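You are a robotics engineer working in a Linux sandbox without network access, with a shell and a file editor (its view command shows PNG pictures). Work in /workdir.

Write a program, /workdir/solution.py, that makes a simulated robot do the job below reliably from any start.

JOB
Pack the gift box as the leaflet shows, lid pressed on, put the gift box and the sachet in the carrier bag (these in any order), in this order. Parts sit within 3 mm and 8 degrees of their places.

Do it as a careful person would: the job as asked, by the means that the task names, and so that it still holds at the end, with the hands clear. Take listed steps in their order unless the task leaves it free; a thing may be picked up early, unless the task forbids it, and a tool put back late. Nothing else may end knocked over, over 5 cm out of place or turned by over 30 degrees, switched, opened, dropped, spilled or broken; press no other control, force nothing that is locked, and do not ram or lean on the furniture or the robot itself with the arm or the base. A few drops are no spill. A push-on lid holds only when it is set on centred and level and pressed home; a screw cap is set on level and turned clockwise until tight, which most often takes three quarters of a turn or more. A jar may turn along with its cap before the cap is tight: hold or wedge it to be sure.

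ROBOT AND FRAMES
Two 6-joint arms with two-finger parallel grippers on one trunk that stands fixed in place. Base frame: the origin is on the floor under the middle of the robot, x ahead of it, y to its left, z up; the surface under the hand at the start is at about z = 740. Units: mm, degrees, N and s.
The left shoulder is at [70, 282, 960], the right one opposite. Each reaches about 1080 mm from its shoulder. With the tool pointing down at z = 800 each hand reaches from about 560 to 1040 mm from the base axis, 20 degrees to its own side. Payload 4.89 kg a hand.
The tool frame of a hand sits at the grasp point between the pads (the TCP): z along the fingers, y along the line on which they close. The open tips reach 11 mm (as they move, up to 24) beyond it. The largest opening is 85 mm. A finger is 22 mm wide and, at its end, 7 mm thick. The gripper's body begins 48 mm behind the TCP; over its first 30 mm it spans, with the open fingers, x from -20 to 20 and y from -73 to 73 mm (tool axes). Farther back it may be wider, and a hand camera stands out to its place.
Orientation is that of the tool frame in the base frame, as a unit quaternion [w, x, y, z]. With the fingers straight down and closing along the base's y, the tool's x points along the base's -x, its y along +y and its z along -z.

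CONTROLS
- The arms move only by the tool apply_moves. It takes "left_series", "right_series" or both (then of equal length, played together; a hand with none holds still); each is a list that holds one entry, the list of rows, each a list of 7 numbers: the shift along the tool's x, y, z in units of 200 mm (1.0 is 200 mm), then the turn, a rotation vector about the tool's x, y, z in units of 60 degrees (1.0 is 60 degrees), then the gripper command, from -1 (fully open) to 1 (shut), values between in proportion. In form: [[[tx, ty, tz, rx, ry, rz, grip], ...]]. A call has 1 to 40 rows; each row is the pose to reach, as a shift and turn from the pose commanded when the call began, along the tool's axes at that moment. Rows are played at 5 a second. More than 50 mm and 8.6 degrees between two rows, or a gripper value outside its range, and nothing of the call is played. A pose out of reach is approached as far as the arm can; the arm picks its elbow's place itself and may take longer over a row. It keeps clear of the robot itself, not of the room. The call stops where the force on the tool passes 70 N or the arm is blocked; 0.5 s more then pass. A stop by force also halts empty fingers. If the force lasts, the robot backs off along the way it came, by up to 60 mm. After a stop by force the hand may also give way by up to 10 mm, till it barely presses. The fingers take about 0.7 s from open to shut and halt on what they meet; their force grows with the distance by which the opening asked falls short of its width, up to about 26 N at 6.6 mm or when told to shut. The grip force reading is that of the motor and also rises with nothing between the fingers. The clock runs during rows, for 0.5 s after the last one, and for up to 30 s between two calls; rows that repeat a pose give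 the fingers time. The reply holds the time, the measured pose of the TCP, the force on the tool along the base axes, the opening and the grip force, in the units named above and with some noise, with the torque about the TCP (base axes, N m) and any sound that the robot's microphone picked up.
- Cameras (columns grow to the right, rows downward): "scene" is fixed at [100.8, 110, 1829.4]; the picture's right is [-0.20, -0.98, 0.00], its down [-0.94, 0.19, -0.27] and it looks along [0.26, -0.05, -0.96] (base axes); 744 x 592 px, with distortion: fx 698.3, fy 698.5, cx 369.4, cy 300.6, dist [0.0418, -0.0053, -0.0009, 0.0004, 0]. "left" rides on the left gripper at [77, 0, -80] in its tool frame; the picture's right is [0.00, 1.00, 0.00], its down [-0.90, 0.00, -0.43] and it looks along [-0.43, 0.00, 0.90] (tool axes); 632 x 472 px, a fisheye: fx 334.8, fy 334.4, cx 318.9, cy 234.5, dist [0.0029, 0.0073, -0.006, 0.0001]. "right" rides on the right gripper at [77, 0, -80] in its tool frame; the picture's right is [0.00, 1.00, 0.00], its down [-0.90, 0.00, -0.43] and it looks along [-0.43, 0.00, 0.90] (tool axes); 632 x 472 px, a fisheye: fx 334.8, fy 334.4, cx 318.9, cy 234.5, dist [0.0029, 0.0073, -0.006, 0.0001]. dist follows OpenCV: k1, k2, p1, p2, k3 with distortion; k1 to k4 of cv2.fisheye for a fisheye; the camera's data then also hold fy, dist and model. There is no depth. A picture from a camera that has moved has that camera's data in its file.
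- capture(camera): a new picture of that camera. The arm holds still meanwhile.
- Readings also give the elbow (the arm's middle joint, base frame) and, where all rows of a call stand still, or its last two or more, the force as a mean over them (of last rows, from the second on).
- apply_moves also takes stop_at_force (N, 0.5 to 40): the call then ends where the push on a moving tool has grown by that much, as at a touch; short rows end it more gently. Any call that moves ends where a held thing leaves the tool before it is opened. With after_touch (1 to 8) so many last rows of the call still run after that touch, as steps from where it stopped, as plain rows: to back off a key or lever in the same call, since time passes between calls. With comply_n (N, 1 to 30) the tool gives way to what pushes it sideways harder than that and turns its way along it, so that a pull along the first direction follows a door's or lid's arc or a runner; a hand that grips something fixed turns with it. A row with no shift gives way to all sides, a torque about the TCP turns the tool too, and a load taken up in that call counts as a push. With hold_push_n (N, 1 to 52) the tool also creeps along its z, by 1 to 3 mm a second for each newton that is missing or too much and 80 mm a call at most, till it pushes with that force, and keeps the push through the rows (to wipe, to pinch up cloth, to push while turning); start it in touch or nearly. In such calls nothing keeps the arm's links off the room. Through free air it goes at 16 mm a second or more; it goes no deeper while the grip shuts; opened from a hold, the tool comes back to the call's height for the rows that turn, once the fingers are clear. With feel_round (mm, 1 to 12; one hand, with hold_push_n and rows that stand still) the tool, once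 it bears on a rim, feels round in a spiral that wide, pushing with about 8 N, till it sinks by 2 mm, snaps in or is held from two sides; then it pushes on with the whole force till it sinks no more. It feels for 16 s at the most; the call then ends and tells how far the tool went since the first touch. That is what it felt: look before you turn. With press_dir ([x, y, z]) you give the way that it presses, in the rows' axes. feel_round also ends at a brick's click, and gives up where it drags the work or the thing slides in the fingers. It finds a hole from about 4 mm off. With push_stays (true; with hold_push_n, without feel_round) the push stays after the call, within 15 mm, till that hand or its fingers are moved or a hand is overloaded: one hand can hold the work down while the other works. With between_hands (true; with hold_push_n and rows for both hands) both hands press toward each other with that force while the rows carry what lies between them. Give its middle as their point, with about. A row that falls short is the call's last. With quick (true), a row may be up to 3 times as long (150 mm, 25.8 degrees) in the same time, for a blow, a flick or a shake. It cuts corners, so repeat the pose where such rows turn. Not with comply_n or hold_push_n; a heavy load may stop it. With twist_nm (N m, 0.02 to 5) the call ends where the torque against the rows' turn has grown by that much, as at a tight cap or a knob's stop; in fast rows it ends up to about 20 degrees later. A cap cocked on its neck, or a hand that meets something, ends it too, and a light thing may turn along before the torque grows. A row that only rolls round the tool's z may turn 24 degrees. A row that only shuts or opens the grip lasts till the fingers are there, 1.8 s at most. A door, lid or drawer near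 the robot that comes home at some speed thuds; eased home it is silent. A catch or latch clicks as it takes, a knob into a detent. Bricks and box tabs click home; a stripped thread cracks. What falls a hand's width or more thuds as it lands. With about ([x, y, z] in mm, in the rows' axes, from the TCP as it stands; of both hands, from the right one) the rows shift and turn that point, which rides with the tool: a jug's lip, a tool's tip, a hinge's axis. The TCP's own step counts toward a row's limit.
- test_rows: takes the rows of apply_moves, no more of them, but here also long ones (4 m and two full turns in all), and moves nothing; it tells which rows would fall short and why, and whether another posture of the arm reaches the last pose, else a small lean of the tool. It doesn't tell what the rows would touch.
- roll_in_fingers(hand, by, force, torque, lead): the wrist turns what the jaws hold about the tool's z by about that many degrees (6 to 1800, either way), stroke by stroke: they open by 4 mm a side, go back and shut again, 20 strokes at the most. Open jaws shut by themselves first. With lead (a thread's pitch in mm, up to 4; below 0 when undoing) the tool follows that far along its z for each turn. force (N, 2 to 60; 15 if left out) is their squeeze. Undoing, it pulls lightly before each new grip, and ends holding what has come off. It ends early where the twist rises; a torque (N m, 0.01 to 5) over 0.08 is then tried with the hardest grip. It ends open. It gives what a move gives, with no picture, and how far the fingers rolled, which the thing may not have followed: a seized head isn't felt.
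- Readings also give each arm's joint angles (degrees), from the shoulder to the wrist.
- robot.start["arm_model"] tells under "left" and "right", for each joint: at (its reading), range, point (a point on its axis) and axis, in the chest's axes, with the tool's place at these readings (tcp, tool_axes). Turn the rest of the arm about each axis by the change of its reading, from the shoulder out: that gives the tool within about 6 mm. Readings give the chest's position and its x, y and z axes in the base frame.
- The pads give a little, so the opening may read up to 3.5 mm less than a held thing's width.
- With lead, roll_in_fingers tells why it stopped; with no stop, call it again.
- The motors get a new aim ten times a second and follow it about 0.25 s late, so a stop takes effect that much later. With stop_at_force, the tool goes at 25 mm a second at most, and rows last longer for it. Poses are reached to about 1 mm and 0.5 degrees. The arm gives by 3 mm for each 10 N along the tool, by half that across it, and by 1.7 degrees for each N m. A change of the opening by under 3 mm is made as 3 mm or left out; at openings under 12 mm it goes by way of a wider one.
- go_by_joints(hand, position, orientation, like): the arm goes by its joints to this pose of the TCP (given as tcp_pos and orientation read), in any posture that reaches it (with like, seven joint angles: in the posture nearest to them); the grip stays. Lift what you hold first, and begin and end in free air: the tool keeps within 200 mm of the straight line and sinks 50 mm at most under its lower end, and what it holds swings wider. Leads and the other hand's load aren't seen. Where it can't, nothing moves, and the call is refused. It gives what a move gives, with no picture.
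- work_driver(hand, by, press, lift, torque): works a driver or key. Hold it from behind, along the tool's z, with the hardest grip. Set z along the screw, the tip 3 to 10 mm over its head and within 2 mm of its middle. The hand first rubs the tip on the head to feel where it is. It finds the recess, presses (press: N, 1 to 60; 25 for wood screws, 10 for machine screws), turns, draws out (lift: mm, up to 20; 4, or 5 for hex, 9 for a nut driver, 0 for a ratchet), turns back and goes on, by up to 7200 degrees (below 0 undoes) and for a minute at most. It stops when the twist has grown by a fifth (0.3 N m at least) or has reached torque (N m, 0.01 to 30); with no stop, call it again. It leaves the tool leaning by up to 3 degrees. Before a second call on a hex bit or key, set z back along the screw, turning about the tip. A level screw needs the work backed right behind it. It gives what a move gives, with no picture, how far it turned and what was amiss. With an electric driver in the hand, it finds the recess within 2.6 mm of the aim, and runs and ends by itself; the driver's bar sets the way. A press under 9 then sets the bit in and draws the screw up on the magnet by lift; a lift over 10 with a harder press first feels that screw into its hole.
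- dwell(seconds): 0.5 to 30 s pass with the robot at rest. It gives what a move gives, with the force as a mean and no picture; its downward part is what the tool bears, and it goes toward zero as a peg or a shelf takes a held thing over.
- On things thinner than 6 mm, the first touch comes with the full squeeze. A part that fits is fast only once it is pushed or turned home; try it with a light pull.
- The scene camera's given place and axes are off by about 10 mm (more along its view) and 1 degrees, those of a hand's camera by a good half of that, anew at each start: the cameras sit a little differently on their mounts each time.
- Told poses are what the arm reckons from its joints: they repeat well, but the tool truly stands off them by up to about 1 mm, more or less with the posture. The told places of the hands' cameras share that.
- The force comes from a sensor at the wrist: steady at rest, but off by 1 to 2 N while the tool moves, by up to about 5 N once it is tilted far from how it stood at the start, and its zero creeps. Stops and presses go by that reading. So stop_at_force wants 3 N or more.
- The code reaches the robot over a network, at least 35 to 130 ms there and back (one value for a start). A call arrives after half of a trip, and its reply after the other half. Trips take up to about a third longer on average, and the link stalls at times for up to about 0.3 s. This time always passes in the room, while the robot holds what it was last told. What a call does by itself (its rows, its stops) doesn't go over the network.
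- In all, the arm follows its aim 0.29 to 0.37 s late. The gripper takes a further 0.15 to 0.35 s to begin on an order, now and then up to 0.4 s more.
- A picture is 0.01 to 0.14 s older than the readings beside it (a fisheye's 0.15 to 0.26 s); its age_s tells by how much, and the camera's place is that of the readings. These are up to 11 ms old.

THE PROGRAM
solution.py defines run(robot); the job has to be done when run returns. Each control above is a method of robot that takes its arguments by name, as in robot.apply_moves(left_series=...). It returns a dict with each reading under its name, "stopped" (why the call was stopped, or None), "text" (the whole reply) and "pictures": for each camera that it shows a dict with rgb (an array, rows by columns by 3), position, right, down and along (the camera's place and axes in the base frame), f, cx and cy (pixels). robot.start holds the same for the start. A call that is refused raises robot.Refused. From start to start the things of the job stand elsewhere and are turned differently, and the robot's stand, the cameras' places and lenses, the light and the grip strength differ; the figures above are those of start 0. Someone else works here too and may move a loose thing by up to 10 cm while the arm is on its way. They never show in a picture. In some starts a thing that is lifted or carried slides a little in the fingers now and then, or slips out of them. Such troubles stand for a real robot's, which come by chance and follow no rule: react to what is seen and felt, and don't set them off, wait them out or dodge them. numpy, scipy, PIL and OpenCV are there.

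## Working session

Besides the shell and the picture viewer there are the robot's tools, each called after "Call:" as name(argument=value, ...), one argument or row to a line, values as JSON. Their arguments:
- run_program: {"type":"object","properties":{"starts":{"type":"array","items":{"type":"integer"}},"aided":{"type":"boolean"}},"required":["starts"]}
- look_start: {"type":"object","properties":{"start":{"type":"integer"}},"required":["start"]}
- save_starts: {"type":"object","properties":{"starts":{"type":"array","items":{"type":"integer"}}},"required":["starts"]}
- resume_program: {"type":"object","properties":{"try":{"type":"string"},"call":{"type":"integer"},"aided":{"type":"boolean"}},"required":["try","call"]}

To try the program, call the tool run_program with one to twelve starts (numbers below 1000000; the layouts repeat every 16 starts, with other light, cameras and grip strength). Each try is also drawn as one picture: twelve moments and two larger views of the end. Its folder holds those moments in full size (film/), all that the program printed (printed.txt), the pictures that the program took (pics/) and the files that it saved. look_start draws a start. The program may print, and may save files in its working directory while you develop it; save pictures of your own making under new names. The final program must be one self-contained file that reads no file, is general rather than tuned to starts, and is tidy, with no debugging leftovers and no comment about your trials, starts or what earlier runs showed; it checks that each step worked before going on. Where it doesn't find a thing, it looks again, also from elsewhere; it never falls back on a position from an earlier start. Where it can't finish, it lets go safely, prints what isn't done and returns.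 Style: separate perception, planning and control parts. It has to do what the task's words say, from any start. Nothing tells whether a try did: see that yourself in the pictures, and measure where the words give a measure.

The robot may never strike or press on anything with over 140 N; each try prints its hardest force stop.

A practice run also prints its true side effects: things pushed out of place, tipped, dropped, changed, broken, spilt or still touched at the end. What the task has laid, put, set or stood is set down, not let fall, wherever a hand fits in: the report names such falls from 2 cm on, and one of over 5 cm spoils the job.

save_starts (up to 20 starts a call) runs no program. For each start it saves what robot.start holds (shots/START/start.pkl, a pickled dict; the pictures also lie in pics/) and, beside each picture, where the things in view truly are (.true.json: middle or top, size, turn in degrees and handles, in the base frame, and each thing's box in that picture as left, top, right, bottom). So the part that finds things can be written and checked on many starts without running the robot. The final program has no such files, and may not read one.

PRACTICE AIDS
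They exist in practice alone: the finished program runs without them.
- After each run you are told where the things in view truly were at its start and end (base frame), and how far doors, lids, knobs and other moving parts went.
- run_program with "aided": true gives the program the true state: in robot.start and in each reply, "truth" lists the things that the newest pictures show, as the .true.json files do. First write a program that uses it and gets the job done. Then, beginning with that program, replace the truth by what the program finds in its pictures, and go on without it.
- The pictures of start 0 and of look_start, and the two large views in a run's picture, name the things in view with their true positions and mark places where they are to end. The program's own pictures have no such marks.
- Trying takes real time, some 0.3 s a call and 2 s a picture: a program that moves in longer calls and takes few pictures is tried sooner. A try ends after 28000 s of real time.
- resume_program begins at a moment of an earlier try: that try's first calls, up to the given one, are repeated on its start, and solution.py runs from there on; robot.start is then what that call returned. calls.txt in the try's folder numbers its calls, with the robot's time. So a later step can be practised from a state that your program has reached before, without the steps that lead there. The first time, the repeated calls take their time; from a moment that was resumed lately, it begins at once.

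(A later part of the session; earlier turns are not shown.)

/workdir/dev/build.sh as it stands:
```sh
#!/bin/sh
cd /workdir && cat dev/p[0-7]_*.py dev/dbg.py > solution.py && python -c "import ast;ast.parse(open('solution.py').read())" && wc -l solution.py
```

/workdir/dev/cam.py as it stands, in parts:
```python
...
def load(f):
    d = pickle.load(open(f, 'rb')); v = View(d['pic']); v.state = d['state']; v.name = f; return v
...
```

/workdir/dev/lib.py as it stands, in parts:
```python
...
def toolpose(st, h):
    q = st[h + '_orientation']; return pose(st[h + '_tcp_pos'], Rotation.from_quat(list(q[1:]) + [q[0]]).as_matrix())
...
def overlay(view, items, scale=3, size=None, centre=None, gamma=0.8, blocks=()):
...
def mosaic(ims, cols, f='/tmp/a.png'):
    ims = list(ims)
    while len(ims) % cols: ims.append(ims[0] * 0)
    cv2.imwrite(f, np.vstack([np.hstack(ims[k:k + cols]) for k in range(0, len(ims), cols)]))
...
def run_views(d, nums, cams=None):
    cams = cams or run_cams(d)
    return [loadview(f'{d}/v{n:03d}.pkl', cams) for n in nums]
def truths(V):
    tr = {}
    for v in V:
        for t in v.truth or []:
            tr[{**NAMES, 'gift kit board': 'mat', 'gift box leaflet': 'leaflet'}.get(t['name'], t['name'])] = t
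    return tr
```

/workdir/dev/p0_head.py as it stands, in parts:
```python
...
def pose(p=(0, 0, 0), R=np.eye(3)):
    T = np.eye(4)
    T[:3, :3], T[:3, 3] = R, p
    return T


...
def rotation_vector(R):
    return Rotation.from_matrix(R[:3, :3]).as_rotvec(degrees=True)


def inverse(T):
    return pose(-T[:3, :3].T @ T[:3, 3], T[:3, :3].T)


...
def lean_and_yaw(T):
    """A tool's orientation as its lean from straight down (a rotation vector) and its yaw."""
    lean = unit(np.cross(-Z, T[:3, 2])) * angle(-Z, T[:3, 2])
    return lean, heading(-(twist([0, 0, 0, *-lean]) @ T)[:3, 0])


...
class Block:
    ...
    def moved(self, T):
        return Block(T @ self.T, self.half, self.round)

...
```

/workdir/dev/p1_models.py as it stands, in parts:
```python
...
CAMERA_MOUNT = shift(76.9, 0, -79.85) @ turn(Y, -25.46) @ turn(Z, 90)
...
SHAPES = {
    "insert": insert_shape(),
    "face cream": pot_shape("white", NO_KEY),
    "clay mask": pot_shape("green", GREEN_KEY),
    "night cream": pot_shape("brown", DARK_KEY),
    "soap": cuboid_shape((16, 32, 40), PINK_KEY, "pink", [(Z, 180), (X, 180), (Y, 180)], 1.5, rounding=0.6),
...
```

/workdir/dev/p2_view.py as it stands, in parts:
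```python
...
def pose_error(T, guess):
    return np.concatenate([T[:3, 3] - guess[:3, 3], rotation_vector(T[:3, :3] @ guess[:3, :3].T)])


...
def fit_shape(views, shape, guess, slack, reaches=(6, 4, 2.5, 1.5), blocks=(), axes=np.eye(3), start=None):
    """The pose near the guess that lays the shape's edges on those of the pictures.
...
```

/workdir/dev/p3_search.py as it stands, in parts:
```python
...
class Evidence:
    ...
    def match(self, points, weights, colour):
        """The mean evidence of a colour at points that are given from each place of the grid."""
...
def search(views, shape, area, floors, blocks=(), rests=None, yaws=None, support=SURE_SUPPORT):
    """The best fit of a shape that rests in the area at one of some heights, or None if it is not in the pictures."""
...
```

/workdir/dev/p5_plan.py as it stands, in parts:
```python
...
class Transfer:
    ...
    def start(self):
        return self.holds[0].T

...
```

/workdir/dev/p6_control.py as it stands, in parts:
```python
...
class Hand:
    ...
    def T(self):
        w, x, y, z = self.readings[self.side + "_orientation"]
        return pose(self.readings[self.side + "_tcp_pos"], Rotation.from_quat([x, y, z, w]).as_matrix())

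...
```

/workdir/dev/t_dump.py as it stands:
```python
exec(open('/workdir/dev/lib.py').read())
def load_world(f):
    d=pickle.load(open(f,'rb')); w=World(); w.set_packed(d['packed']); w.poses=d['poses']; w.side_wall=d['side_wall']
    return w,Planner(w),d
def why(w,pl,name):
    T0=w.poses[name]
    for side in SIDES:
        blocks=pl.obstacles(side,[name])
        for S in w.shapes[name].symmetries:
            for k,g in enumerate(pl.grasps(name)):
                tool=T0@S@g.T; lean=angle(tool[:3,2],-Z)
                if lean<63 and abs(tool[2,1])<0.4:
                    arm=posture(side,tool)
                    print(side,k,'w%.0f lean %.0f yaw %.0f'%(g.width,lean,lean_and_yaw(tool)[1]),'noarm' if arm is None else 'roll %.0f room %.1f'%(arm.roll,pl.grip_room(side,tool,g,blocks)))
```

Call:
run_program(
  starts=[2,9,12,13],
  aided=true,
)

```text
start 2: the program ran to its end; ended at 1650 s after 763 calls; force stops 0; side effects: none; picture: runs/024_start2/film.png
truly, at the start (base frame, mm): gift box middle [613.0, -43.0, 755.0], turned -96.0 degrees; black box insert middle [511.0, 18.0, 758.0], turned -90.0 degrees; mini face cream pot middle [588.0, 379.0, 764.0], turned -148.0 degrees; mini clay mask pot middle [368.0, 152.0, 763.0], turned 99.0 degrees; mini night cream pot middle [438.0, 256.0, 766.0], turned 146.0 degrees; pink guest soap middle [387.0, 279.0, 766.0], turned -155.0 degrees; small thank-you tag middle [506.0, 163.0, 766.0], turned -90.0 degrees; gold box lid middle [428.0, 18.0, 767.0], turned -90.0 degrees; carrier bag middle [531.0, -322.0, 802.0]; sachet middle [620.0, 245.0, 794.0], turned 61.0 degrees; lip balm leaflet middle [739.0, 75.0, 1480.0], turned -90.0 degrees
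truly, at the end (base frame, mm): gift box middle [515.0, 3.0, 755.0], turned -90.0 degrees; black box insert middle [515.0, 4.0, 762.0], turned -90.0 degrees; mini face cream pot middle [515.0, 70.0, 770.0], turned -114.0 degrees; mini clay mask pot middle [515.0, 28.0, 770.0], turned 163.0 degrees; mini night cream pot middle [515.0, -15.0, 770.0], turned -160.0 degrees; pink guest soap middle [516.0, -50.0, 770.0], turned 90.0 degrees; small thank-you tag middle [506.0, -51.0, 810.0], turned -7.0 degrees; gold box lid middle [428.0, 18.0, 767.0], turned -90.0 degrees; carrier bag middle [531.0, -322.0, 802.0]; sachet middle [620.0, 245.0, 794.0], turned 61.0 degrees; red tape gun middle [540.0, 727.0, 769.0], turned 10.0 degrees
Trying to pack the clay mask: what the hand held has slipped out.
Trying to pack the soap: what the hand held has slipped out.
Trying to pack the soap: there was no room to take the soap.
Trying to pack the tag: what the hand held has slipped out.
Trying to pack the tag: the tag is not where it was.
Trying to pack the tag: the tag is not where it was.
Trying to pack the tag: the tag is not where it was.
Trying to pack the tag: the tag is not where it was.
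Trying to pack the tag: the tag is not where it was.
Trying to pack the tag: the tag is not where it was.
Trying to pack the tag: the tag is not where it was.
Trying to pack the tag: the tag is not to be seen.
Trying to pack the tag: there was no room to take the tag.
Not done: pack the tag, pack the lid, press the lid on, put the box into the bag, put the sachet into the bag

start 9: the program ran to its end; ended at 1352 s after 625 calls; force stops 0; side effects: none; picture: runs/024_start9/film.png
truly, at the start (base frame, mm): gift box middle [400.0, 122.0, 755.0], turned -178.0 degrees; black box insert middle [357.0, -16.0, 758.0], turned -95.0 degrees; mini face cream pot middle [389.0, 284.0, 766.0], turned -162.0 degrees; mini clay mask pot middle [259.0, 146.0, 766.0], turned 116.0 degrees; mini night cream pot middle [512.0, 357.0, 760.0], turned -75.0 degrees; pink guest soap middle [201.0, 301.0, 748.0], turned 85.0 degrees; small thank-you tag middle [350.0, 208.0, 766.0], turned -91.0 degrees; gold box lid middle [248.0, -1.0, 767.0], turned -91.0 degrees; carrier bag middle [381.0, -272.0, 802.0]; sachet middle [414.0, 383.0, 794.0], turned -33.0 degrees; lip balm leaflet middle [589.0, 125.0, 1480.0], turned -90.0 degrees; travel set leaflet middle [694.0, 125.0, 1480.0], turned -90.0 degrees; gift box leaflet middle [619.0, 67.0, 873.0], turned -90.0 degrees
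truly, at the end (base frame, mm): gift box middle [413.0, 101.0, 755.0], turned 176.0 degrees; black box insert middle [414.0, 100.0, 762.0], turned -4.0 degrees; mini face cream pot middle [348.0, 106.0, 770.0], turned -161.0 degrees; mini clay mask pot middle [389.0, 101.0, 770.0], turned 110.0 degrees; mini night cream pot middle [432.0, 98.0, 770.0], turned -77.0 degrees; pink guest soap middle [479.0, 91.0, 782.0], turned 133.0 degrees; small thank-you tag middle [444.0, 106.0, 791.0], turned -88.0 degrees; gold box lid middle [248.0, -1.0, 767.0], turned -91.0 degrees; carrier bag middle [381.0, -272.0, 802.0]; sachet middle [414.0, 383.0, 794.0], turned -33.0 degrees; red tape gun middle [390.0, 777.0, 769.0], turned 10.0 degrees
Trying to pack the insert: the insert does not go into its place.
Trying to pack the insert: the insert does not go into its place.
Trying to pack the clay mask: what the hand held has slipped out.
Trying to pack the soap: what the hand held has slipped out.
Trying to pack the tag: what the hand held has slipped out.
Trying to pack the tag: there was no room to take the tag.
Trying to pack the tag: there was no room to take the tag.
Trying to pack the tag: there is no way to slide the box clear.
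Trying to pack the tag: there is no way to slide the box clear.
Trying to pack the tag: there is no way to slide the box clear.
Trying to pack the tag: there is no way to slide the box clear.
Trying to pack the tag: there is no way to slide the box clear.
Trying to pack the tag: there is no way to slide the box clear.
Trying to pack the tag: there is no way to slide the box clear.
Not done: pack the tag, pack the lid, press the lid on, put the box into the bag, put the sachet into the bag

start 12: the program ran to its end; ended at 2705 s after 1558 calls; force stops 0; side effects: none; picture: runs/024_start12/film.png
truly, at the start (base frame, mm): gift box middle [527.0, -85.0, 755.0], turned -92.0 degrees; black box insert middle [447.0, -82.0, 758.0], turned -92.0 degrees; mini face cream pot middle [319.0, 153.0, 763.0], turned 125.0 degrees; mini clay mask pot middle [514.0, 90.0, 766.0], turned 118.0 degrees; mini night cream pot middle [316.0, 93.0, 763.0], turned 169.0 degrees; pink guest soap middle [472.0, 288.0, 760.0], turned 137.0 degrees; small thank-you tag middle [448.0, 63.0, 766.0], turned -92.0 degrees; gold box lid middle [344.0, -75.0, 767.0], turned -92.0 degrees; carrier bag middle [481.0, -422.0, 802.0]; sachet middle [373.0, 262.0, 794.0], turned 98.0 degrees
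truly, at the end (base frame, mm): gift box middle [500.0, -22.0, 755.0], turned -90.0 degrees; black box insert middle [500.0, -21.0, 762.0], turned -90.0 degrees; mini face cream pot middle [500.0, 44.0, 770.0], turned 172.0 degrees; mini clay mask pot middle [500.0, 3.0, 770.0], turned -58.0 degrees; mini night cream pot middle [499.0, -40.0, 770.0], turned -169.0 degrees; pink guest soap middle [501.0, -88.0, 782.0], turned 90.0 degrees; small thank-you tag middle [496.0, -49.0, 791.0], turned -5.0 degrees; gold box lid middle [441.0, 159.0, 767.0], turned 0.0 degrees; carrier bag middle [481.0, -422.0, 802.0]; sachet middle [373.0, 261.0, 794.0], turned 98.0 degrees; red tape gun middle [490.0, 627.0, 769.0], turned 10.0 degrees
truly, parts that move: white carton right bottom flap turns from 90 (shut) to 0 (open) degrees: -0 at the start, -0 to -0 on the way, -0 at the end; white carton back bottom flap turns from 90 (shut) to 0 (open) degrees: 0 at the start, 0 to 0 on the way, 0 at the end; white carton right wall turns from 90 (shut) to 0 (open) degrees: 2 at the start, 2 to 2 on the way, 2 at the end; white carton back wall turns from 90 (shut) to 0 (open) degrees: 178 at the start, 178 to 178 on the way, 178 at the end
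Trying to pack the clay mask: what the hand held has slipped out.
Trying to pack the soap: what the hand held has slipped out.
Trying to pack the tag: what the hand held has slipped out.
Trying to pack the tag: the tag is not where it was.
Trying to pack the tag: there is no way to bring the tag to its place.
Trying to pack the tag: there is no way to bring the tag to its place.
Trying to pack the tag: there is no way to bring the tag to its place.
Trying to pack the tag: there is no way to bring the tag to its place.
Trying to pack the tag: the tag is not where it was.
Trying to pack the tag: there is no way to bring the tag to its place.
Trying to pack the tag: there is no way to bring the tag to its place.
Trying to pack the tag: there is no way to bring the tag to its place.
Not done: pack the tag, pack the lid, press the lid on, put the box into the bag, put the sachet into the bag

start 13: the program ran to its end; ended at 2293 s after 1096 calls; force stops 0; side effects: none; picture: runs/024_start13/film.png
truly, at the start (base frame, mm): gift box middle [491.0, -32.0, 755.0], turned -90.0 degrees; black box insert middle [411.0, -32.0, 758.0], turned -90.0 degrees; mini face cream pot middle [270.0, 132.0, 763.0], turned -169.0 degrees; mini clay mask pot middle [417.0, 225.0, 766.0], turned 1.0 degrees; mini night cream pot middle [298.0, 308.0, 766.0], turned -118.0 degrees; pink guest soap middle [459.0, 337.0, 760.0], turned 57.0 degrees; small thank-you tag middle [406.0, 113.0, 766.0], turned -90.0 degrees; gold box lid middle [309.0, -85.0, 767.0], turned -85.0 degrees; carrier bag middle [431.0, -372.0, 802.0]; sachet middle [545.0, 255.0, 794.0], turned -88.0 degrees; lip balm leaflet middle [639.0, 25.0, 1480.0], turned -90.0 degrees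; gift box leaflet middle [672.0, -94.0, 873.0], turned -91.0 degrees
truly, at the end (base frame, mm): gift box middle [496.0, 62.0, 755.0], turned -90.0 degrees; black box insert middle [496.0, 63.0, 762.0], turned -90.0 degrees; mini face cream pot middle [497.0, 129.0, 770.0], turned -113.0 degrees; mini clay mask pot middle [496.0, 86.0, 770.0], turned -46.0 degrees; mini night cream pot middle [495.0, 46.0, 770.0], turned -124.0 degrees; pink guest soap middle [495.0, 10.0, 782.0], turned 78.0 degrees; small thank-you tag middle [495.0, -13.0, 770.0], turned 179.0 degrees; gold box lid middle [438.0, 38.0, 774.0], turned -90.0 degrees; carrier bag middle [431.0, -372.0, 802.0]; sachet middle [621.0, 261.0, 752.0], turned -86.0 degrees; red tape gun middle [440.0, 677.0, 769.0], turned 10.0 degrees
truly, parts that move: white carton right bottom flap turns from 90 (shut) to 0 (open) degrees: -0 at the start, -0 to -0 on the way, -0 at the end; white carton back bottom flap turns from 90 (shut) to 0 (open) degrees: 0 at the start, 0 to 0 on the way, 0 at the end; white carton right wall turns from 90 (shut) to 0 (open) degrees: 2 at the start, 2 to 2 on the way, 2 at the end; white carton back wall turns from 90 (shut) to 0 (open) degrees: 178 at the start, 178 to 178 on the way, 178 at the end
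Trying to pack the clay mask: what the hand held has slipped out.
Trying to pack the soap: what the hand held has slipped out.
Trying to pack the tag: what the hand held has slipped out.
Trying to pack the tag: there was no room to take the tag.
Trying to pack the tag: there was no room to take the tag.
Trying to pack the tag: there was no room to take the tag.
Trying to pack the tag: what the hand held has slipped out.
Trying to pack the tag: what the hand held has slipped out.
Trying to pack the lid: what the hand held has slipped out.
Trying to pack the lid: there was no room to take the lid.
Trying to pack the lid: there was no room to take the lid.
Trying to pack the lid: there was no room to take the lid.
Trying to pack the lid: there was no room to take the lid.
Trying to pack the lid: there was no room to take the lid.
Trying to pack the lid: there was no room to take the lid.
Trying to pack the lid: there was no room to take the lid.
Trying to pack the lid: there was no room to take the lid.
Trying to pack the lid: there was no room to take the lid.
Not done: pack the lid, press the lid on, put the box into the bag, put the sachet into the bag
```

```bash
cd /workdir && cat > dev/slips.py <<'EOF'
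import re,sys,glob,os
for d in sorted(glob.glob('/workdir/runs/'+sys.argv[1])):
    if not os.path.exists(d+'/log.txt'): continue
    L=open(d+'/log.txt').read().split('\n')
    for i,l in enumerate(L):
        if l.startswith('TROUBLE') and ('slipped' in l or 'not in the hand' in l) and not any('>>> DROP' in x for x in L[i-9:i]):
            j=max(k for k in range(i) if 'transfers' in L[k])
            nm=L[j].split(' transfers')[0]
            mv=[x for x in L[j:i] if re.match(r'#\d+ t\d',x)]
            p=lambda x: re.search(r't([\d.]+) .*?(\[[^\]]*\]) F',x).groups()
            g=[k for k,x in enumerate(mv) if 'stop_at_force\': 6' in x]
            g=g[-1]+1 if g else 0
            st=[x for x in mv if 'left the tool' in x][:1] or mv[-1:]
            print(d[-11:],nm,'%.1fs after grip'%(float(p(st[0])[0])-float(p(mv[g])[0])),p(mv[g])[1],'->',p(st[0])[1], 'looks', sum('in hand' in x for x in L[j:i]))
EOF
python3 dev/slips.py "0*_start*"
```

```text
/014_start0 sachet 2.0s after grip [593.2, 334.0, 765.9] -> [593.2, 333.8, 765.9] looks 0
014_start10 night cream 5.8s after grip [528.2, 385.0, 793.1] -> [539.5, 289.1, 833.4] looks 0
/014_start5 night cream 1.7s after grip [307.5, 51.4, 796.3] -> [307.2, 51.3, 821.4] looks 0
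/015_start1 sachet holds 24 2 5.6s after grip [634.6, 298.3, 771.9] -> [634.2, 298.9, 795.5] looks 0
/015_start1 sachet holds 24 2 4.8s after grip [630.2, 292.1, 765.9] -> [629.6, 292.1, 790.4] looks 0
/015_start1 sachet holds 16 2 5.3s after grip [623.3, 287.3, 765.0] -> [623.6, 287.7, 789.3] looks 0
/015_start6 soap holds 10 2 56.2s after grip [396.5, 134.5, 795.7] -> [481.6, 86.2, 961.0] looks 2
/015_start6 tag holds 1 2 0.0s after grip [522.1, -33.5, 902.1] -> [522.1, -33.5, 902.1] looks 0
/015_start7 sachet holds 21 2 9.8s after grip [575.0, 310.7, 848.5] -> [429.0, -108.3, 1040.9] looks 0
/015_start7 sachet holds 40 2 0.0s after grip [387.3, -39.8, 774.6] -> [387.3, -39.8, 774.6] looks 0
/015_start8 night cream holds 10 2 1.4s after grip [550.6, 419.9, 793.2] -> [550.4, 419.8, 818.6] looks 0
/015_start8 box holds 2 1 34.8s after grip [547.0, 92.0, 793.8] -> [482.4, -292.2, 820.8] looks 1
/019_start1 sachet 1.3s after grip [634.6, 298.9, 773.1] -> [634.3, 298.9, 796.8] looks 0
019_start13 sachet 1.2s after grip [597.2, 255.0, 774.6] -> [597.0, 254.6, 796.9] looks 0
/019_start6 soap 3.1s after grip [396.1, 134.9, 795.6] -> [398.0, 131.7, 865.7] looks 0
/019_start7 night cream 4.1s after grip [384.2, 330.2, 792.8] -> [423.7, 240.5, 849.2] looks 0
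/020_start0 box 10.2s after grip [485.7, 36.9, 794.4] -> [344.9, -77.4, 897.0] looks 0
020_start10 box 11.0s after grip [572.6, -15.7, 794.0] -> [393.1, -82.5, 899.6] looks 0
020_start10 sachet 6.7s after grip [405.9, -62.5, 847.4] -> [445.7, -157.0, 995.4] looks 0
021_start11 clay mask 4.8s after grip [243.0, 329.4, 780.5] -> [307.7, 97.9, 824.5] looks 0
021_start12 box 14.9s after grip [527.7, -83.9, 794.1] -> [487.0, -82.9, 892.8] looks 0
/021_start4 box 14.5s after grip [544.7, -49.3, 794.2] -> [503.3, -50.0, 892.8] looks 0
023_start12 lid 13.9s after grip [342.8, -83.3, 788.2] -> [521.4, -92.4, 843.5] looks 2
023_start12 lid 14.7s after grip [393.1, -70.8, 788.2] -> [535.8, -91.4, 844.0] looks 2
/023_start3 lid 4.7s after grip [452.6, -114.7, 788.8] -> [524.2, -104.5, 866.3] looks 0
024_start13 tag 13.9s after grip [413.2, 222.2, 770.2] -> [495.5, -35.1, 817.6] looks 2
024_start13 tag 90.2s after grip [414.0, 222.4, 770.1] -> [490.0, -40.6, 800.8] looks 4
```

```bash
cd /workdir && awk '/pack the insert/{f=1} /pack the face/{exit} f' runs/024_start9/log.txt | grep -E "^(insert|box|TRUTH|>>>|=====|TROUBLE)|hold_push|stop_at" | cut -c1-230 | head -70; grep -h "SEAT" runs/024_start*/log.txt | grep -E "^(soap|tag)" | cut -c1-120 | sort | uniq | head -50
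```

```text
===== pack the insert 0 
insert transfers 4 [('right', 0.7, True), ('left', 0.7, True), ('right', 1.4, True), ('left', 1.7, True)]
insert refit 1 [np.float64(0.89), np.float64(0.88)] 350 col 1.01 moved [-0.2   0.42  0.01] err [ 0.9 -0.  -0.1] tilt 0.0
insert newest 0.89 350
insert refit 2 [np.float64(0.9), np.float64(0.89)] 758 col 1.02 moved [ 0.01 -0.2  -0.1 ] err [ 0.9 -0.2 -0.2] tilt 0.0
insert newest 0.90 408
insert refit 3 [np.float64(0.88), np.float64(0.86)] 1131 col 1.02 moved [0.07 0.2  0.19] err [ 1.  -0.1 -0. ] tilt 0.0
insert newest 0.84 373
#93 t173.0 right {'stop_at_force': 6} [358.6, -13.6, 781.4] F [-0.2, 0.0, 0.1] M [0.02, -0.04, 0.01] w 28.1 0.0  
TRUTH insert [357.0, -16.0, 758.0] -> [356.0, -16.0, 783.0] 0
insert lifted, error [ 0.58  0.   -0.17  0.    0.45 -0.  ]
insert in hand [ 1.1   0.08 -0.19  0.14 -0.45  0.15] s 0.70 331
box refit 1 [np.float64(0.94), np.float64(0.93)] 148 col 0.98 moved [-0.15  0.18  0.2 ] err [ 2.  -0.3 -0.1] tilt 0.0
box newest 0.94 148
insert in hand [ 0.27 -0.03 -0.2  -0.21  0.28 -0.16] s 0.66 332
box refit 2 [np.float64(0.93), np.float64(0.93)] 282 col 0.99 moved [-0.02  0.02 -0.02] err [ 2.  -0.3 -0.1] tilt 0.0
box newest 0.90 134
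TRUTH insert [402.0, 122.0, 779.0] -> [403.0, 122.0, 769.0] 5
#103 t188.7 right {'stop_at_force': 4.5} [399.3, 123.7, 791.6] F [0.0, -0.2, 1.2] M [0.06, -0.06, 0.03] w 6.9 25.0 stopped in row 8 (right hand): the force on the tool changed by as much as was asked; the commanded pose now lies o
insert PECK 0 0 short 6.8
#104 t206.1 right {'hold_push_n': 6, 'feel_round': 4} [398.4, 124.5, 791.4] F [1.4, -1.8, 3.9] M [-0.04, -0.27, -0.06] w 6.9 26.1  ['the right tool went since the first touch: [-0.9, 0.2, -0.2]']
insert PECK felt round [-0.54  1.02  6.62]
TRUTH insert [402.0, 123.0, 769.0] -> [401.0, 123.0, 779.0] 2
insert in hand [-0.24 -0.06 -0.09  1.37 -0.25  0.1 ] s 0.69 328
box refit 1 [np.float64(0.95), np.float64(0.95)] 149 col 0.97 moved [0.53 0.56 0.04] err [ 1.5 -0.7 -0.1] tilt 0.0
box newest 0.95 149
insert in hand [ 0.29  0.03 -0.2  -0.3   0.37 -0.11] s 0.63 330
box refit 2 [np.float64(0.94), np.float64(0.94)] 283 col 0.98 moved [ 0.01  0.03 -0.01] err [ 1.5 -0.7 -0.1] tilt 0.0
box newest 0.90 134
TRUTH insert [403.0, 122.0, 779.0] -> [403.0, 123.0, 769.0] 4
#113 t216.2 right {'stop_at_force': 4.5} [400.4, 124.5, 791.6] F [0.2, -0.3, 1.2] M [0.03, -0.08, 0.01] w 6.9 25.3 stopped in row 8 (right hand): the force on the tool changed by as much as was asked; the commanded pose now lies o
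insert PECK 0 0 short 7.0
#114 t233.5 right {'hold_push_n': 6, 'feel_round': 4} [399.4, 124.2, 791.2] F [0.4, -1.7, 4.6] M [0.06, -0.27, -0.14] w 7.1 25.8  ['the right tool went since the first touch: [-1.1, -0.1, -0.4]']
insert PECK felt round [-0.45  0.2   6.63]
TRUTH insert [403.0, 123.0, 769.0] -> [401.0, 123.0, 779.0] 0
insert in hand [-0.3   0.04  0.05  0.36  0.03  0.15] s 0.67 328
box refit 1 [np.float64(0.93), np.float64(0.92)] 150 col 0.98 moved [0.5  0.23 0.02] err [ 1.  -0.4 -0.1] tilt 0.0
box newest 0.92 150
insert in hand [ 0.34 -0.03 -0.18 -0.41  0.4  -0.13] s 0.65 330
box refit 2 [np.float64(0.93), np.float64(0.93)] 284 col 0.99 moved [-0.02  0.   -0.  ] err [ 1.  -0.4 -0.1] tilt 0.0
box newest 0.91 134
TRUTH insert [404.0, 123.0, 782.0] -> [403.0, 122.0, 779.0] 0
TRUTH insert [404.0, 123.0, 779.0] -> [404.0, 124.0, 770.0] 4
#123 t243.6 right {'stop_at_force': 4.5} [400.8, 124.9, 792.0] F [-0.1, -0.3, 1.7] M [0.06, -0.14, 0.02] w 7.1 26.0 stopped in row 9 (right hand): the force on the tool changed by as much as was asked; the commanded pose now lies 
insert PECK 0 0 short 7.5
#124 t260.9 right {'hold_push_n': 6, 'feel_round': 4} [400.4, 124.6, 791.1] F [0.0, -3.1, 6.6] M [0.11, -0.29, -0.05] w 7.1 25.5  ['the right tool went since the first touch: [-0.4, -0.2, -0.3]']
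insert PECK felt round [-0.07  0.38  6.62]
TRUTH insert [404.0, 123.0, 769.0] -> [402.0, 123.0, 779.0] 0
TROUBLE the insert does not go into its place w125.pkl
===== pack the insert 1 recover
#126 t264.8 right {'stop_at_force': 8} [400.0, 124.7, 834.3] F [-0.4, -0.2, -0.4] M [0.05, -0.06, -0.01] w 6.4 25.4  
insert transfers 4 [('right', 0.1, False), ('right', 0.3, False), ('right', 0.4, False), ('right', 1.7, False)]
insert in hand [-0.45 -0.21  0.02 -0.23 -0.41  0.09] s 0.75 330
TRUTH insert [404.0, -25.0, 782.0] -> [405.0, -25.0, 768.0] 0
TRUTH insert [405.0, -25.0, 768.0] -> [405.0, -26.0, 758.0] 0
#132 t274.7 right {'stop_at_force': 3.5} [403.9, -23.0, 780.9] F [0.4, -0.3, 0.6] M [0.07, 0.0, 0.0] w 6.4 25.3 stopped in row 8 (right hand): the force on the tool changed by as much as was asked; the commanded pose now lies on t
box refit 3 [np.float64(0.89), np.float64(0.89)] 480 col 1.01 moved [ 1.17 -0.3   0.18] err [ 1.2 -0.7  0.1] tilt 0.0
insert refit 3 [np.float64(0.78), np.float64(0.78)] 827 col 0.93 moved [ 1.06 -0.52 -0.05] err [ 0.7 -0.2 -0.1] tilt 0.0
===== pack the insert 1 
insert transfers 4 [('right', 0.4, True), ('left', 0.8, True), ('left', 1.1, True), ('right', 2.4, True)]
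insert refit 1 [np.float64(0.79), np.float64(0.78)] 334 col 0.90 moved [ 0.    0.43 -0.17] err [ 0.7  0.2 -0.2] tilt 0.0
insert newest 0.79 334
insert refit 2 [np.float64(0.86), np.float64(0.85)] 742 col 0.97 moved [ 0.35 -0.19 -0.13] err [ 1.   0.  -0.4] tilt 0.0
insert newest 0.91 408
insert refit 3 [np.float64(0.86), np.float64(0.84)] 1113 col 0.99 moved [0.02 0.07 0.31] err [ 1.   0.1 -0. ] tilt 0.0
insert newest 0.85 371
#155 t314.1 right {'stop_at_force': 6} [404.7, -24.1, 781.6] F [0.1, -0.2, -0.1] M [0.05, -0.01, 0.03] w 28.1 0.1  
TRUTH insert [406.0, -27.0, 758.0] -> [406.0, -27.0, 783.0] 0
insert lifted, error [ 0.33  0.    0.16 -0.   -0.05  0.  ]
insert in hand [ 0.79  0.06 -0.2  -0.02 -0.37  0.2 ] s 0.67 328
soap SEAT [ 0.1  -0.92  0.31  0.01  0.16 -0.4 ] rise 0.3 s 0.13 405 col 0.03
soap SEAT [ 0.29  0.52  1.79 -0.08  1.26  0.25] rise 2.0 s 0.94 84 col 1.01
soap SEAT [ 0.33  0.33  0.7   0.84 -1.32 -1.55] rise 1.1 s 0.51 546 col 1.01
soap SEAT [ 0.64 -1.86 -0.66  0.9   0.53  0.35] rise -0.3 s 0.12 229 col 0.05
soap SEAT [ 1.65  0.15  0.41  0.97 -1.05  2.18] rise 0.8 s 0.54 449 col 1.00
soap SEAT [-0.81 -1.24  0.34 -0.35 -0.74 -1.63] rise 0.5 s 0.50 361 col 1.02
tag SEAT [ 0.34 -0.01  0.89  0.2  -0.21 -0.7 ] rise 1.0 s 0.22 312 col 0.23
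tag SEAT [ 0.79  0.25  4.93 -0.46  0.49  1.67] rise 5.1 s 0.39 189 col 0.03
tag SEAT [ 0.8   1.01  2.86 -0.01  1.24 -0.3 ] rise 2.9 s 0.19 124 col 0.33
tag SEAT [-0.22 -0.45 -0.02 -0.2  -1.57 -1.05] rise 0.1 s 0.28 229 col 0.02
tag SEAT [-0.28  0.85  0.05 -0.42 -0.69  0.36] rise 0.2 s 0.28 217 col 0.19
tag SEAT [-0.34  0.07  1.64 -0.01 -0.56 -0.21] rise 1.7 s 0.95 60 col 0.77
tag SEAT [-0.36  0.57  5.33  0.79  0.75  0.65] rise 5.6 s 0.35 452 col 0.04
tag SEAT [-0.4   0.71 -0.75  0.17 -0.31  0.04] rise -0.7 s 0.23 285 col 0.02
tag SEAT [-0.46  0.1  -5.04 -0.1  -0.86  0.77] rise -5.0 s 0.29 276 col 0.02
tag SEAT [-0.48 -1.17 -0.06 -0.18 -0.63 -1.08] rise 0.0 s 0.19 277 col 0.02
tag SEAT [-0.73  1.36 -0.82 -1.05 -0.35  1.52] rise -0.5 s 0.23 279 col 0.02
tag SEAT [-0.78  0.01  4.01 -0.61  0.3   0.94] rise 4.2 s 0.32 294 col 0.45
tag SEAT [-0.84 -0.06 -0.02 -0.13 -0.59 -0.24] rise 0.0 s 0.28 115 col 0.02
tag SEAT [-0.84 -0.25  3.38  0.19  0.6   0.28] rise 3.5 s 0.28 293 col 0.24
tag SEAT [-0.86 -0.49 -0.37 -0.58 -0.18  0.04] rise -0.2 s 0.16 352 col 0.02
tag SEAT [-1.27  0.28 -0.13 -0.68 -0.99  2.15] rise 0.1 s 0.27 308 col 0.37
tag SEAT [-1.6   0.42 -0.97  0.24 -1.17 -0.86] rise -0.9 s 0.36 98 col 0.68
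tag SEAT [-2.18 -0.52 -0.14 -0.01 -0.67  0.51] rise -0.1 s 0.25 222 col 0.02
tag SEAT [1.08 0.91 3.72 0.7  0.98 1.51] rise 4.0 s 0.32 471 col 0.06
```

```bash
cd /workdir && sh dev/build.sh; grep -E "calibrated|^box refit" runs/024_start9/log.txt | head -8 | cut -c1-250; awk '/insert lifted/{f=1} f&&/capture/{print; n++} n>3{exit}' runs/024_start9/log.txt; cat > /tmp/t1.py <<'EOF'
exec(open('/workdir/dev/t_dump.py').read())
d='runs/024_start9'
w,pl,dd=load_world(f'{d}/w125.pkl')
nums=[n for n in sorted(int(f[-7:-4]) for f in glob.glob(d+'/v*.pkl')) if 95<n<103]
V=run_views(d,nums); print(nums)
ims=[]
for v in V:
    tr=truths([v]); print(tr['box'],tr['insert']['centre'],v.tool[:3,3], lean_and_yaw(v.tool))
    v.load=[s.moved(v.tool@dd['load'][1]) for s in SHAPES['insert'].solids]
    B=w.poses['box'].copy(); B[:2,3]=(402,121.7)
    f=fit_shape([v],SHAPES['box'],B,[4,4,0.3,0.05,0.05,5],(5,3,2,1.5)); print(f.T[:3,3],f.support,f.count)
    a=overlay(v,[(SHAPES['box'],f.T)],2)
    v.load=[]
    g=fit_shape([v],SHAPES['insert'],v.tool@dd['load'][1],[3,3,1.5,1,5,1],axes=v.tool[:3,:3]); print(pose_error(inverse(v.tool)@g.T,dd['load'][1]),g.support,g.T[:3,3])
    ims.append(a[:700])
mosaic(ims,1)
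EOF
python3 /tmp/t1.py
```

```text
2323 solution.py
box refit 4 [np.float64(0.78), np.float64(0.61)] 734 col 0.93 moved [-0.07  0.    0.05] err [1.2 0.8 4.5] tilt 0.6
calibrated left [ 1.65  3.51  4.28  0.64 -0.34 -0.15] [0.] [1.16 1.15 1.3 ] [array([-0.1,  0.7,  0. ]), array([ 0.8,  0.7, -0.2])]
box refit 6 [np.float64(0.8), np.float64(0.79)] 1122 col 0.92 moved [-0.2  -0.3   0.18] err [0.6 0.4 0. ] tilt 0.0
calibrated right [ 3.87 -1.06  7.61 -0.12 -0.09  0.12] [0.] [1.29 1.3  1.47] [array([ 1.1, -0.5, -0.1]), array([ 2.2, -0.5, -0.3])]
box refit 1 [np.float64(0.94), np.float64(0.93)] 148 col 0.98 moved [-0.15  0.18  0.2 ] err [ 2.  -0.3 -0.1] tilt 0.0
box refit 2 [np.float64(0.93), np.float64(0.93)] 282 col 0.99 moved [-0.02  0.02 -0.02] err [ 2.  -0.3 -0.1] tilt 0.0
box refit 1 [np.float64(0.95), np.float64(0.95)] 149 col 0.97 moved [0.53 0.56 0.04] err [ 1.5 -0.7 -0.1] tilt 0.0
box refit 2 [np.float64(0.94), np.float64(0.94)] 283 col 0.98 moved [ 0.01  0.03 -0.01] err [ 1.5 -0.7 -0.1] tilt 0.0
#98 capture right
#100 capture right
#108 capture right
#110 capture right
[98, 100]
{'name': 'gift box', 'centre': [400.0, 122.0, 755.0], 'size': [190.0, 58.0, 18.0], 'yaw': -178.0, 'tilt': 0, 'foot_top_z': [746.0, 764.0]} [402.0, 120.0, 831.0] [400.54 121.66 853.6 ] (array([ 0.48, -0.23,  0.  ]), 91.10371442014569)
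[402.04 121.75 754.84] 0.933728318571799 148
[-0.37  0.08  0.61 -0.76 -0.84  0.19] 0.7015615049076083 [403.3  120.23 830.48]
{'name': 'gift box', 'centre': [400.0, 122.0, 755.0], 'size': [190.0, 58.0, 18.0], 'yaw': -178.0, 'tilt': 0, 'foot_top_z': [746.0, 764.0]} [402.0, 122.0, 782.0] [400.8  123.32 805.  ] (array([ 0.25,  0.25, -0.  ]), 91.59668639133156)
[402.01 121.86 754.89] 0.9068937749625033 115
[-0.1   0.02  0.41 -0.99 -0.55  0.02] 0.6634694326925792 [403.45 121.55 782.06]
```

View /tmp/a.png

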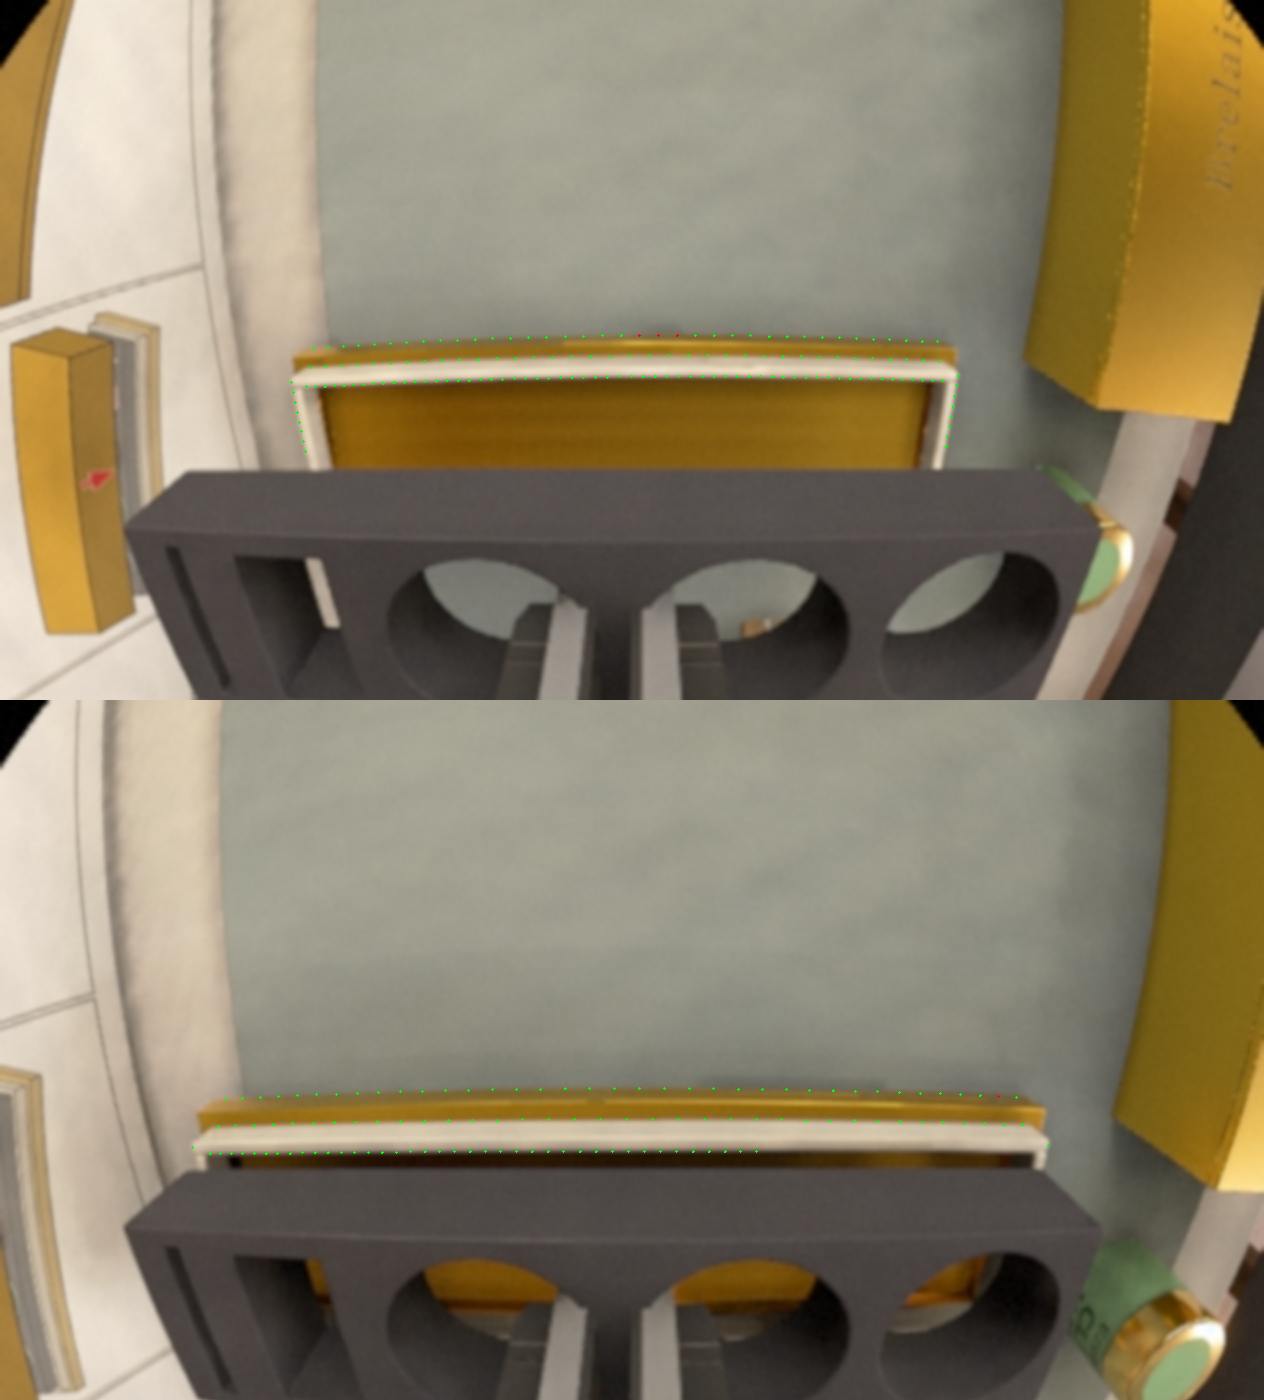

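```bash
cd /workdir && grep -E "^#(9[5-9]|1[0-2][0-9]) t" runs/024_start9/log.txt | cut -c1-170; grep -E "^#(9[5-9]|10[0-9]) t" runs/023_start9/log.txt | cut -c1-170; grep -h "insert PECK" runs/019_start*/log.txt runs/02*_start*/log.txt | tr '\n' ';' | sed 's/insert PECK//g'
```

```text
#95 t176.5 right  [358.7, -13.7, 806.7] F [0.1, -0.3, -0.9] w 6.4 25.2  
#97 t181.9 right  [399.1, 121.6, 853.8] F [0.0, -0.3, -0.7] w 6.4 25.4  
#99 t183.8 right  [399.4, 123.5, 804.9] F [0.2, 0.1, -0.3] w 6.4 24.5  
#101 t185.3 right  [399.4, 123.3, 802.2] F [0.0, -0.4, -0.3] w 6.4 25.3  
#102 t186.5 right  [399.3, 123.3, 802.2] F [0.2, -0.2, -0.2] w 6.4 25.1  
#103 t188.7 right {'stop_at_force': 4.5} [399.3, 123.7, 791.6] F [0.0, -0.2, 1.2] M [0.06, -0.06, 0.03] w 6.9 25.0 stopped in row 8 (right hand): the force on the tool ch
#104 t206.1 right {'hold_push_n': 6, 'feel_round': 4} [398.4, 124.5, 791.4] F [1.4, -1.8, 3.9] M [-0.04, -0.27, -0.06] w 6.9 26.1  ['the right tool went since the first t
#105 t207.6 right  [398.0, 124.5, 801.8] F [0.0, 0.3, -0.7] w 6.4 25.2  
#107 t209.3 right  [399.1, 122.9, 854.3] F [-0.3, -0.3, -0.7] w 6.4 25.4  
#109 t211.3 right  [400.2, 124.5, 804.8] F [0.0, 0.1, 0.2] w 6.4 24.8  
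#111 t212.8 right  [400.1, 124.5, 801.9] F [0.4, -0.2, -0.3] w 6.4 25.3  
#112 t213.9 right  [400.0, 123.8, 801.7] F [-0.1, 0.0, -0.1] w 6.4 25.4  
#113 t216.2 right {'stop_at_force': 4.5} [400.4, 124.5, 791.6] F [0.2, -0.3, 1.2] M [0.03, -0.08, 0.01] w 6.9 25.3 stopped in row 8 (right hand): the force on the tool ch
#114 t233.5 right {'hold_push_n': 6, 'feel_round': 4} [399.4, 124.2, 791.2] F [0.4, -1.7, 4.6] M [0.06, -0.27, -0.14] w 7.1 25.8  ['the right tool went since the first to
#115 t235.1 right  [398.7, 123.8, 801.9] F [-0.4, -0.3, -0.9] w 6.4 24.7  
#117 t236.7 right  [399.8, 124.5, 854.2] F [-0.5, 0.0, -1.3] w 6.4 25.7  
#119 t238.7 right  [401.5, 124.5, 804.3] F [0.0, -0.5, -0.3] w 6.4 25.0  
#121 t240.2 right  [400.3, 123.7, 801.2] F [-0.2, -0.5, 0.5] w 6.4 25.5  
#122 t241.3 right  [400.9, 124.0, 801.9] F [-0.1, -0.6, 0.0] w 6.4 25.5  
#123 t243.6 right {'stop_at_force': 4.5} [400.8, 124.9, 792.0] F [-0.1, -0.3, 1.7] M [0.06, -0.14, 0.02] w 7.1 26.0 stopped in row 9 (right hand): the force on the tool c
#124 t260.9 right {'hold_push_n': 6, 'feel_round': 4} [400.4, 124.6, 791.1] F [0.0, -3.1, 6.6] M [0.11, -0.29, -0.05] w 7.1 25.5  ['the right tool went since the first to
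#125 t262.5 right  [399.9, 124.7, 801.4] F [0.1, -0.3, -0.4] w 6.4 25.0  
#126 t264.8 right {'stop_at_force': 8} [400.0, 124.7, 834.3] F [-0.4, -0.2, -0.4] M [0.05, -0.06, -0.01] w 6.4 25.4  
#129 t271.0 right  [403.1, -22.8, 804.7] F [0.4, -0.8, 0.0] w 6.4 24.9  
#95 t164.7 right  [358.2, -13.6, 806.5] F [-0.4, -0.2, -0.1] w 6.4 25.0  
#97 t170.0 right  [399.1, 122.0, 853.3] F [-0.1, 0.1, -0.6] w 6.4 25.4  
#99 t171.9 right  [398.7, 122.6, 805.3] F [0.3, 0.2, 0.0] w 6.4 25.3  
#101 t173.3 right  [399.8, 123.2, 801.8] F [-0.1, -0.1, 0.0] w 6.4 25.0  
#102 t174.4 right  [399.2, 124.0, 801.6] F [-0.1, 0.1, 0.3] w 6.4 25.1  
#103 t177.4 right {'stop_at_force': 4.5} [398.6, 123.2, 784.8] F [0.0, -0.1, 0.7] M [0.08, -0.02, 0.0] w 6.4 25.2 stopped in row 12 (right hand): the force on the tool ch
#104 t178.9 right  [398.6, 123.2, 784.8] F [-0.1, -0.6, -0.1] w 23.9 0.1  
#105 t181.2 right  [398.5, 123.2, 839.7] F [0.4, -0.3, -0.5] w 23.9 0.1  
#106 t183.0 right  [398.5, 123.2, 839.7] F [0.2, -0.5, -0.5] w 70.4 0.1  
#109 t189.7 right  [310.4, -305.0, 1069.0] F [0.5, -0.2, 0.0] w 70.4 0.1  
 0 0 short 0.3; 0 0 short 0.7; 0 0 short 0.2; 0 0 short 0.2; 0 0 short 0.6; 0 0 short 0.3; 0 0 short 0.5; 0 0 short -0.2; 0 0 short 0.5; 0 0 short 0.5; 0 0 short 6.9; felt round [ 1.13 -0.57  6.52]; 0 0 short 0.5; 0 0 short 0.4; 0 0 short 0.0; 0 0 short 0.3; 0 0 short 0.7; 0 0 short 0.5; 0 0 short 0.0; 0 0 short 0.2; 0 0 short 0.0; 0 0 short 9.8; felt round [-1.86  1.98 -0.23]; 0 0 short 14.4; felt round [-1.43 -0.07  0.31]; 0 0 short 6.9; felt round [-3.74  1.71  0.19]; 0 0 short 6.8; felt round [-0.54  1.02  6.62]; 0 0 short 7.0; felt round [-0.45  0.2   6.63]; 0 0 short 7.5; felt round [-0.07  0.38  6.62]; 0 0 short 6.7; felt round [-0.14 -0.11  6.44]; 0 0 short 6.8; felt round [-0.93 -0.27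  6.6 ]; 0 0 short 7.7; felt round [ 0.65 -0.16  6.59]; 0 0 short 7.1; felt round [ 1.01 -1.09  6.67]; 0 0 short 0.0;
```

```bash
cd /workdir && sed -n '1,/^def find_edges/p' dev/p2_view.py; cat > /tmp/t1.py <<'EOF'
exec(open('/workdir/dev/lib.py').read())
import re
for s in range(0,32):
    f=f'/workdir/shots/{s}/start.pkl'
    if not os.path.exists(f): continue
    st=pickle.load(open(f,'rb')); o=[]
    for h in ('left','right'):
        p=st['pictures'][h]; C=pose(p['position'],np.column_stack([p['right'],p['down'],p['along']]))
        M=inverse(toolpose(st,h))@C
        o+= [M[:3,3].round(1), rotation_vector(inverse(CAMERA_MOUNT)@M).round(2)]
    print(s,*o)
EOF
python3 /tmp/t1.py
```

```text
# ======================================================================================
# Perception
# ======================================================================================

@dataclass
class Camera:
    """What is learnt about a hand's camera: where it truly sits, and its colour cast."""
    correction: np.ndarray = field(default_factory=lambda: np.eye(4))
    gain: np.ndarray = field(default_factory=lambda: np.ones(3))
    margin: float = 8.0


class View:
    """One picture of a hand's fisheye camera, with the hand and what it holds."""

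    def __init__(self, picture, camera, opening):
        self.camera = camera
        self.raw = cv2.GaussianBlur(np.asarray(picture["rgb"], np.float32), (0, 0), 0.7)
        axes = np.column_stack([picture["right"], picture["down"], picture["along"]])
        self.told = pose(picture["position"], Rotation.from_matrix(axes).as_matrix())
        self.tool = self.told @ inverse(CAMERA_MOUNT)
        self.focal = np.array([picture["f"], picture.get("fy", picture["f"])])
        self.centre = np.array([picture["cx"], picture["cy"]])
        self.lens = np.array(picture["dist"][:4])
        self.hand = [part.moved(self.tool) for part in finger_blocks(opening)[:10] + PALM[:1]]
        self.load = []

    @property
    def T(self):
        return self.told @ self.camera.correction

    def _bend(self, t2):
        k = self.lens
        return 1 + t2 * (k[0] + t2 * (k[1] + t2 * (k[2] + t2 * k[3])))

    def pixels(self, points):
        T = self.T
        q = (points - T[:3, 3]) @ T[:3, :3]
        r = np.hypot(q[..., 0], q[..., 1]) + 1e-9
        t = np.arctan2(r, q[..., 2])
        return q[..., :2] * (t * self._bend(np.minimum(t, 1.3) ** 2) / r)[..., None] * self.focal + self.centre

    def rays(self, pixels):
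        m = (np.asarray(pixels, float) - self.centre) / self.focal
        d = np.linalg.norm(m, axis=-1) + 1e-9
        t = d
        for _ in range(4):
            t = d / self._bend(t * t)
        return np.concatenate([m * (np.sin(t) / d)[..., None], np.cos(t)[..., None]], -1) @ self.T[:3, :3].T

    def slopes(self, points):
        """Pixels of points and their change for each mm along the base axes (n x 2 x 3)."""
        uv = self.pixels(points[:, None] + np.vstack([np.zeros(3), 0.01 * np.eye(3)]))
        return uv[:, 0], (uv[:, 1:] - uv[:, :1]).transpose(0, 2, 1) / 0.01

    def framed(self, uv, border=3):
        height, width = self.raw.shape[:2]
        inside = ((uv > border) & (uv < (width - 1 - border, height - 1 - border))).all(axis=-1)
        return inside & (np.linalg.norm((uv - self.centre) / self.focal, axis=-1) < 1.04)

    def shows(self, points, blocks=()):
        """Which points are in the picture and hidden neither by the hand nor by the blocks."""
        return self.framed(self.pixels(points)) & (self.free_way(points - self.T[:3, 3], blocks) >= 1)

    def free_way(self, ways, blocks):
        """After how many of its lengths each way from the camera meets the hand or a block."""
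        eye = self.T[:3, 3]
        return np.min([part.entry(eye, ways, self.camera.margin) for part in self.hand + self.load]
                      + [part.entry(eye, ways, 1.0) for part in blocks], axis=0)


def sample(image, uv):
    """Bilinear look-up at pixel places given as rows x columns x 2."""
    uv = uv.astype(np.float32)
    return cv2.remap(image, uv[..., 0], uv[..., 1], cv2.INTER_LINEAR, borderMode=cv2.BORDER_REPLICATE)


# ---- Fitting a shape's edges to pictures ---------------------------------------------

@dataclass
class Edges:
    """Model points in view, and how far along their normals the picture's edges lie from them."""
    index: np.ndarray
    points: np.ndarray
    gradient: np.ndarray
    offset: np.ndarray
    weight: np.ndarray
    expected: np.ndarray


def find_edges(view, shape, T, reach, blocks=()):
0 [ 77.2  -0.3 -79.7] [-0.04  0.04 -0.11] [ 78.2  -0.3 -80. ] [-0.04  0.1  -0.09]
1 [ 77.    0.  -79.7] [ 0.02 -0.04  0.01] [ 77.    0.8 -80.3] [ 0.06 -0.06  0.03]
2 [ 76.8  -0.2 -79.7] [-0.01  0.01 -0.01] [ 77.3  -0.9 -80. ] [-0.06  0.01  0.05]
3 [ 77.1   0.3 -80. ] [-0.05  0.02  0.03] [ 75.7   0.1 -80. ] [0.02 0.01 0.06]
4 [ 76.7   0.3 -79.7] [ 0.06 -0.   -0.01] [ 76.1  -0.4 -79.6] [ 0.   -0.05 -0.  ]
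5 [ 77.1   0.2 -79.8] [ 0.02 -0.03  0.04] [ 77.2   1.3 -80. ] [-0.01 -0.07  0.06]
6 [ 77.    0.2 -79.8] [-0.05 -0.1  -0.02] [ 76.5  -0.8 -79.6] [-0.03 -0.11 -0.02]
7 [ 76.9   0.3 -79.8] [ 0.01  0.   -0.01] [ 75.7   0.3 -79.9] [-0.02  0.06 -0.03]
8 [ 76.9  -0.3 -79.7] [-0.15 -0.02 -0.07] [ 77.8  -0.5 -80.1] [-0.12  0.04 -0.13]
9 [ 76.7   0.1 -79.8] [-0.08 -0.    0.06] [ 75.7   0.2 -79.8] [-0.09  0.04  0.1 ]
10 [ 76.    0.4 -77.7] [-0.06  0.07  0.02] [ 76.    0.2 -80. ] [-0.01  0.06  0.02]
11 [ 77.   0. -80.] [-0.06 -0.03  0.09] [ 77.3   0.5 -79.8] [-0.03 -0.03  0.03]
12 [ 77.3  -0.1 -79.6] [-0.06 -0.09 -0.04] [ 77.4   0.9 -79.6] [-0.08 -0.09 -0.01]
13 [ 77.2   0.6 -80.1] [-0.06 -0.05  0.02] [ 75.5  -0.1 -79.8] [-0.    0.01 -0.06]
14 [ 76.5   0.  -79.9] [-0.06 -0.06 -0.13] [ 77.6  -1.1 -79.7] [-0.04 -0.08 -0.09]
15 [ 76.5   0.2 -79.7] [-0.14  0.01  0.05] [ 77.1  -1.  -79.7] [-0.13  0.   -0.07]
```

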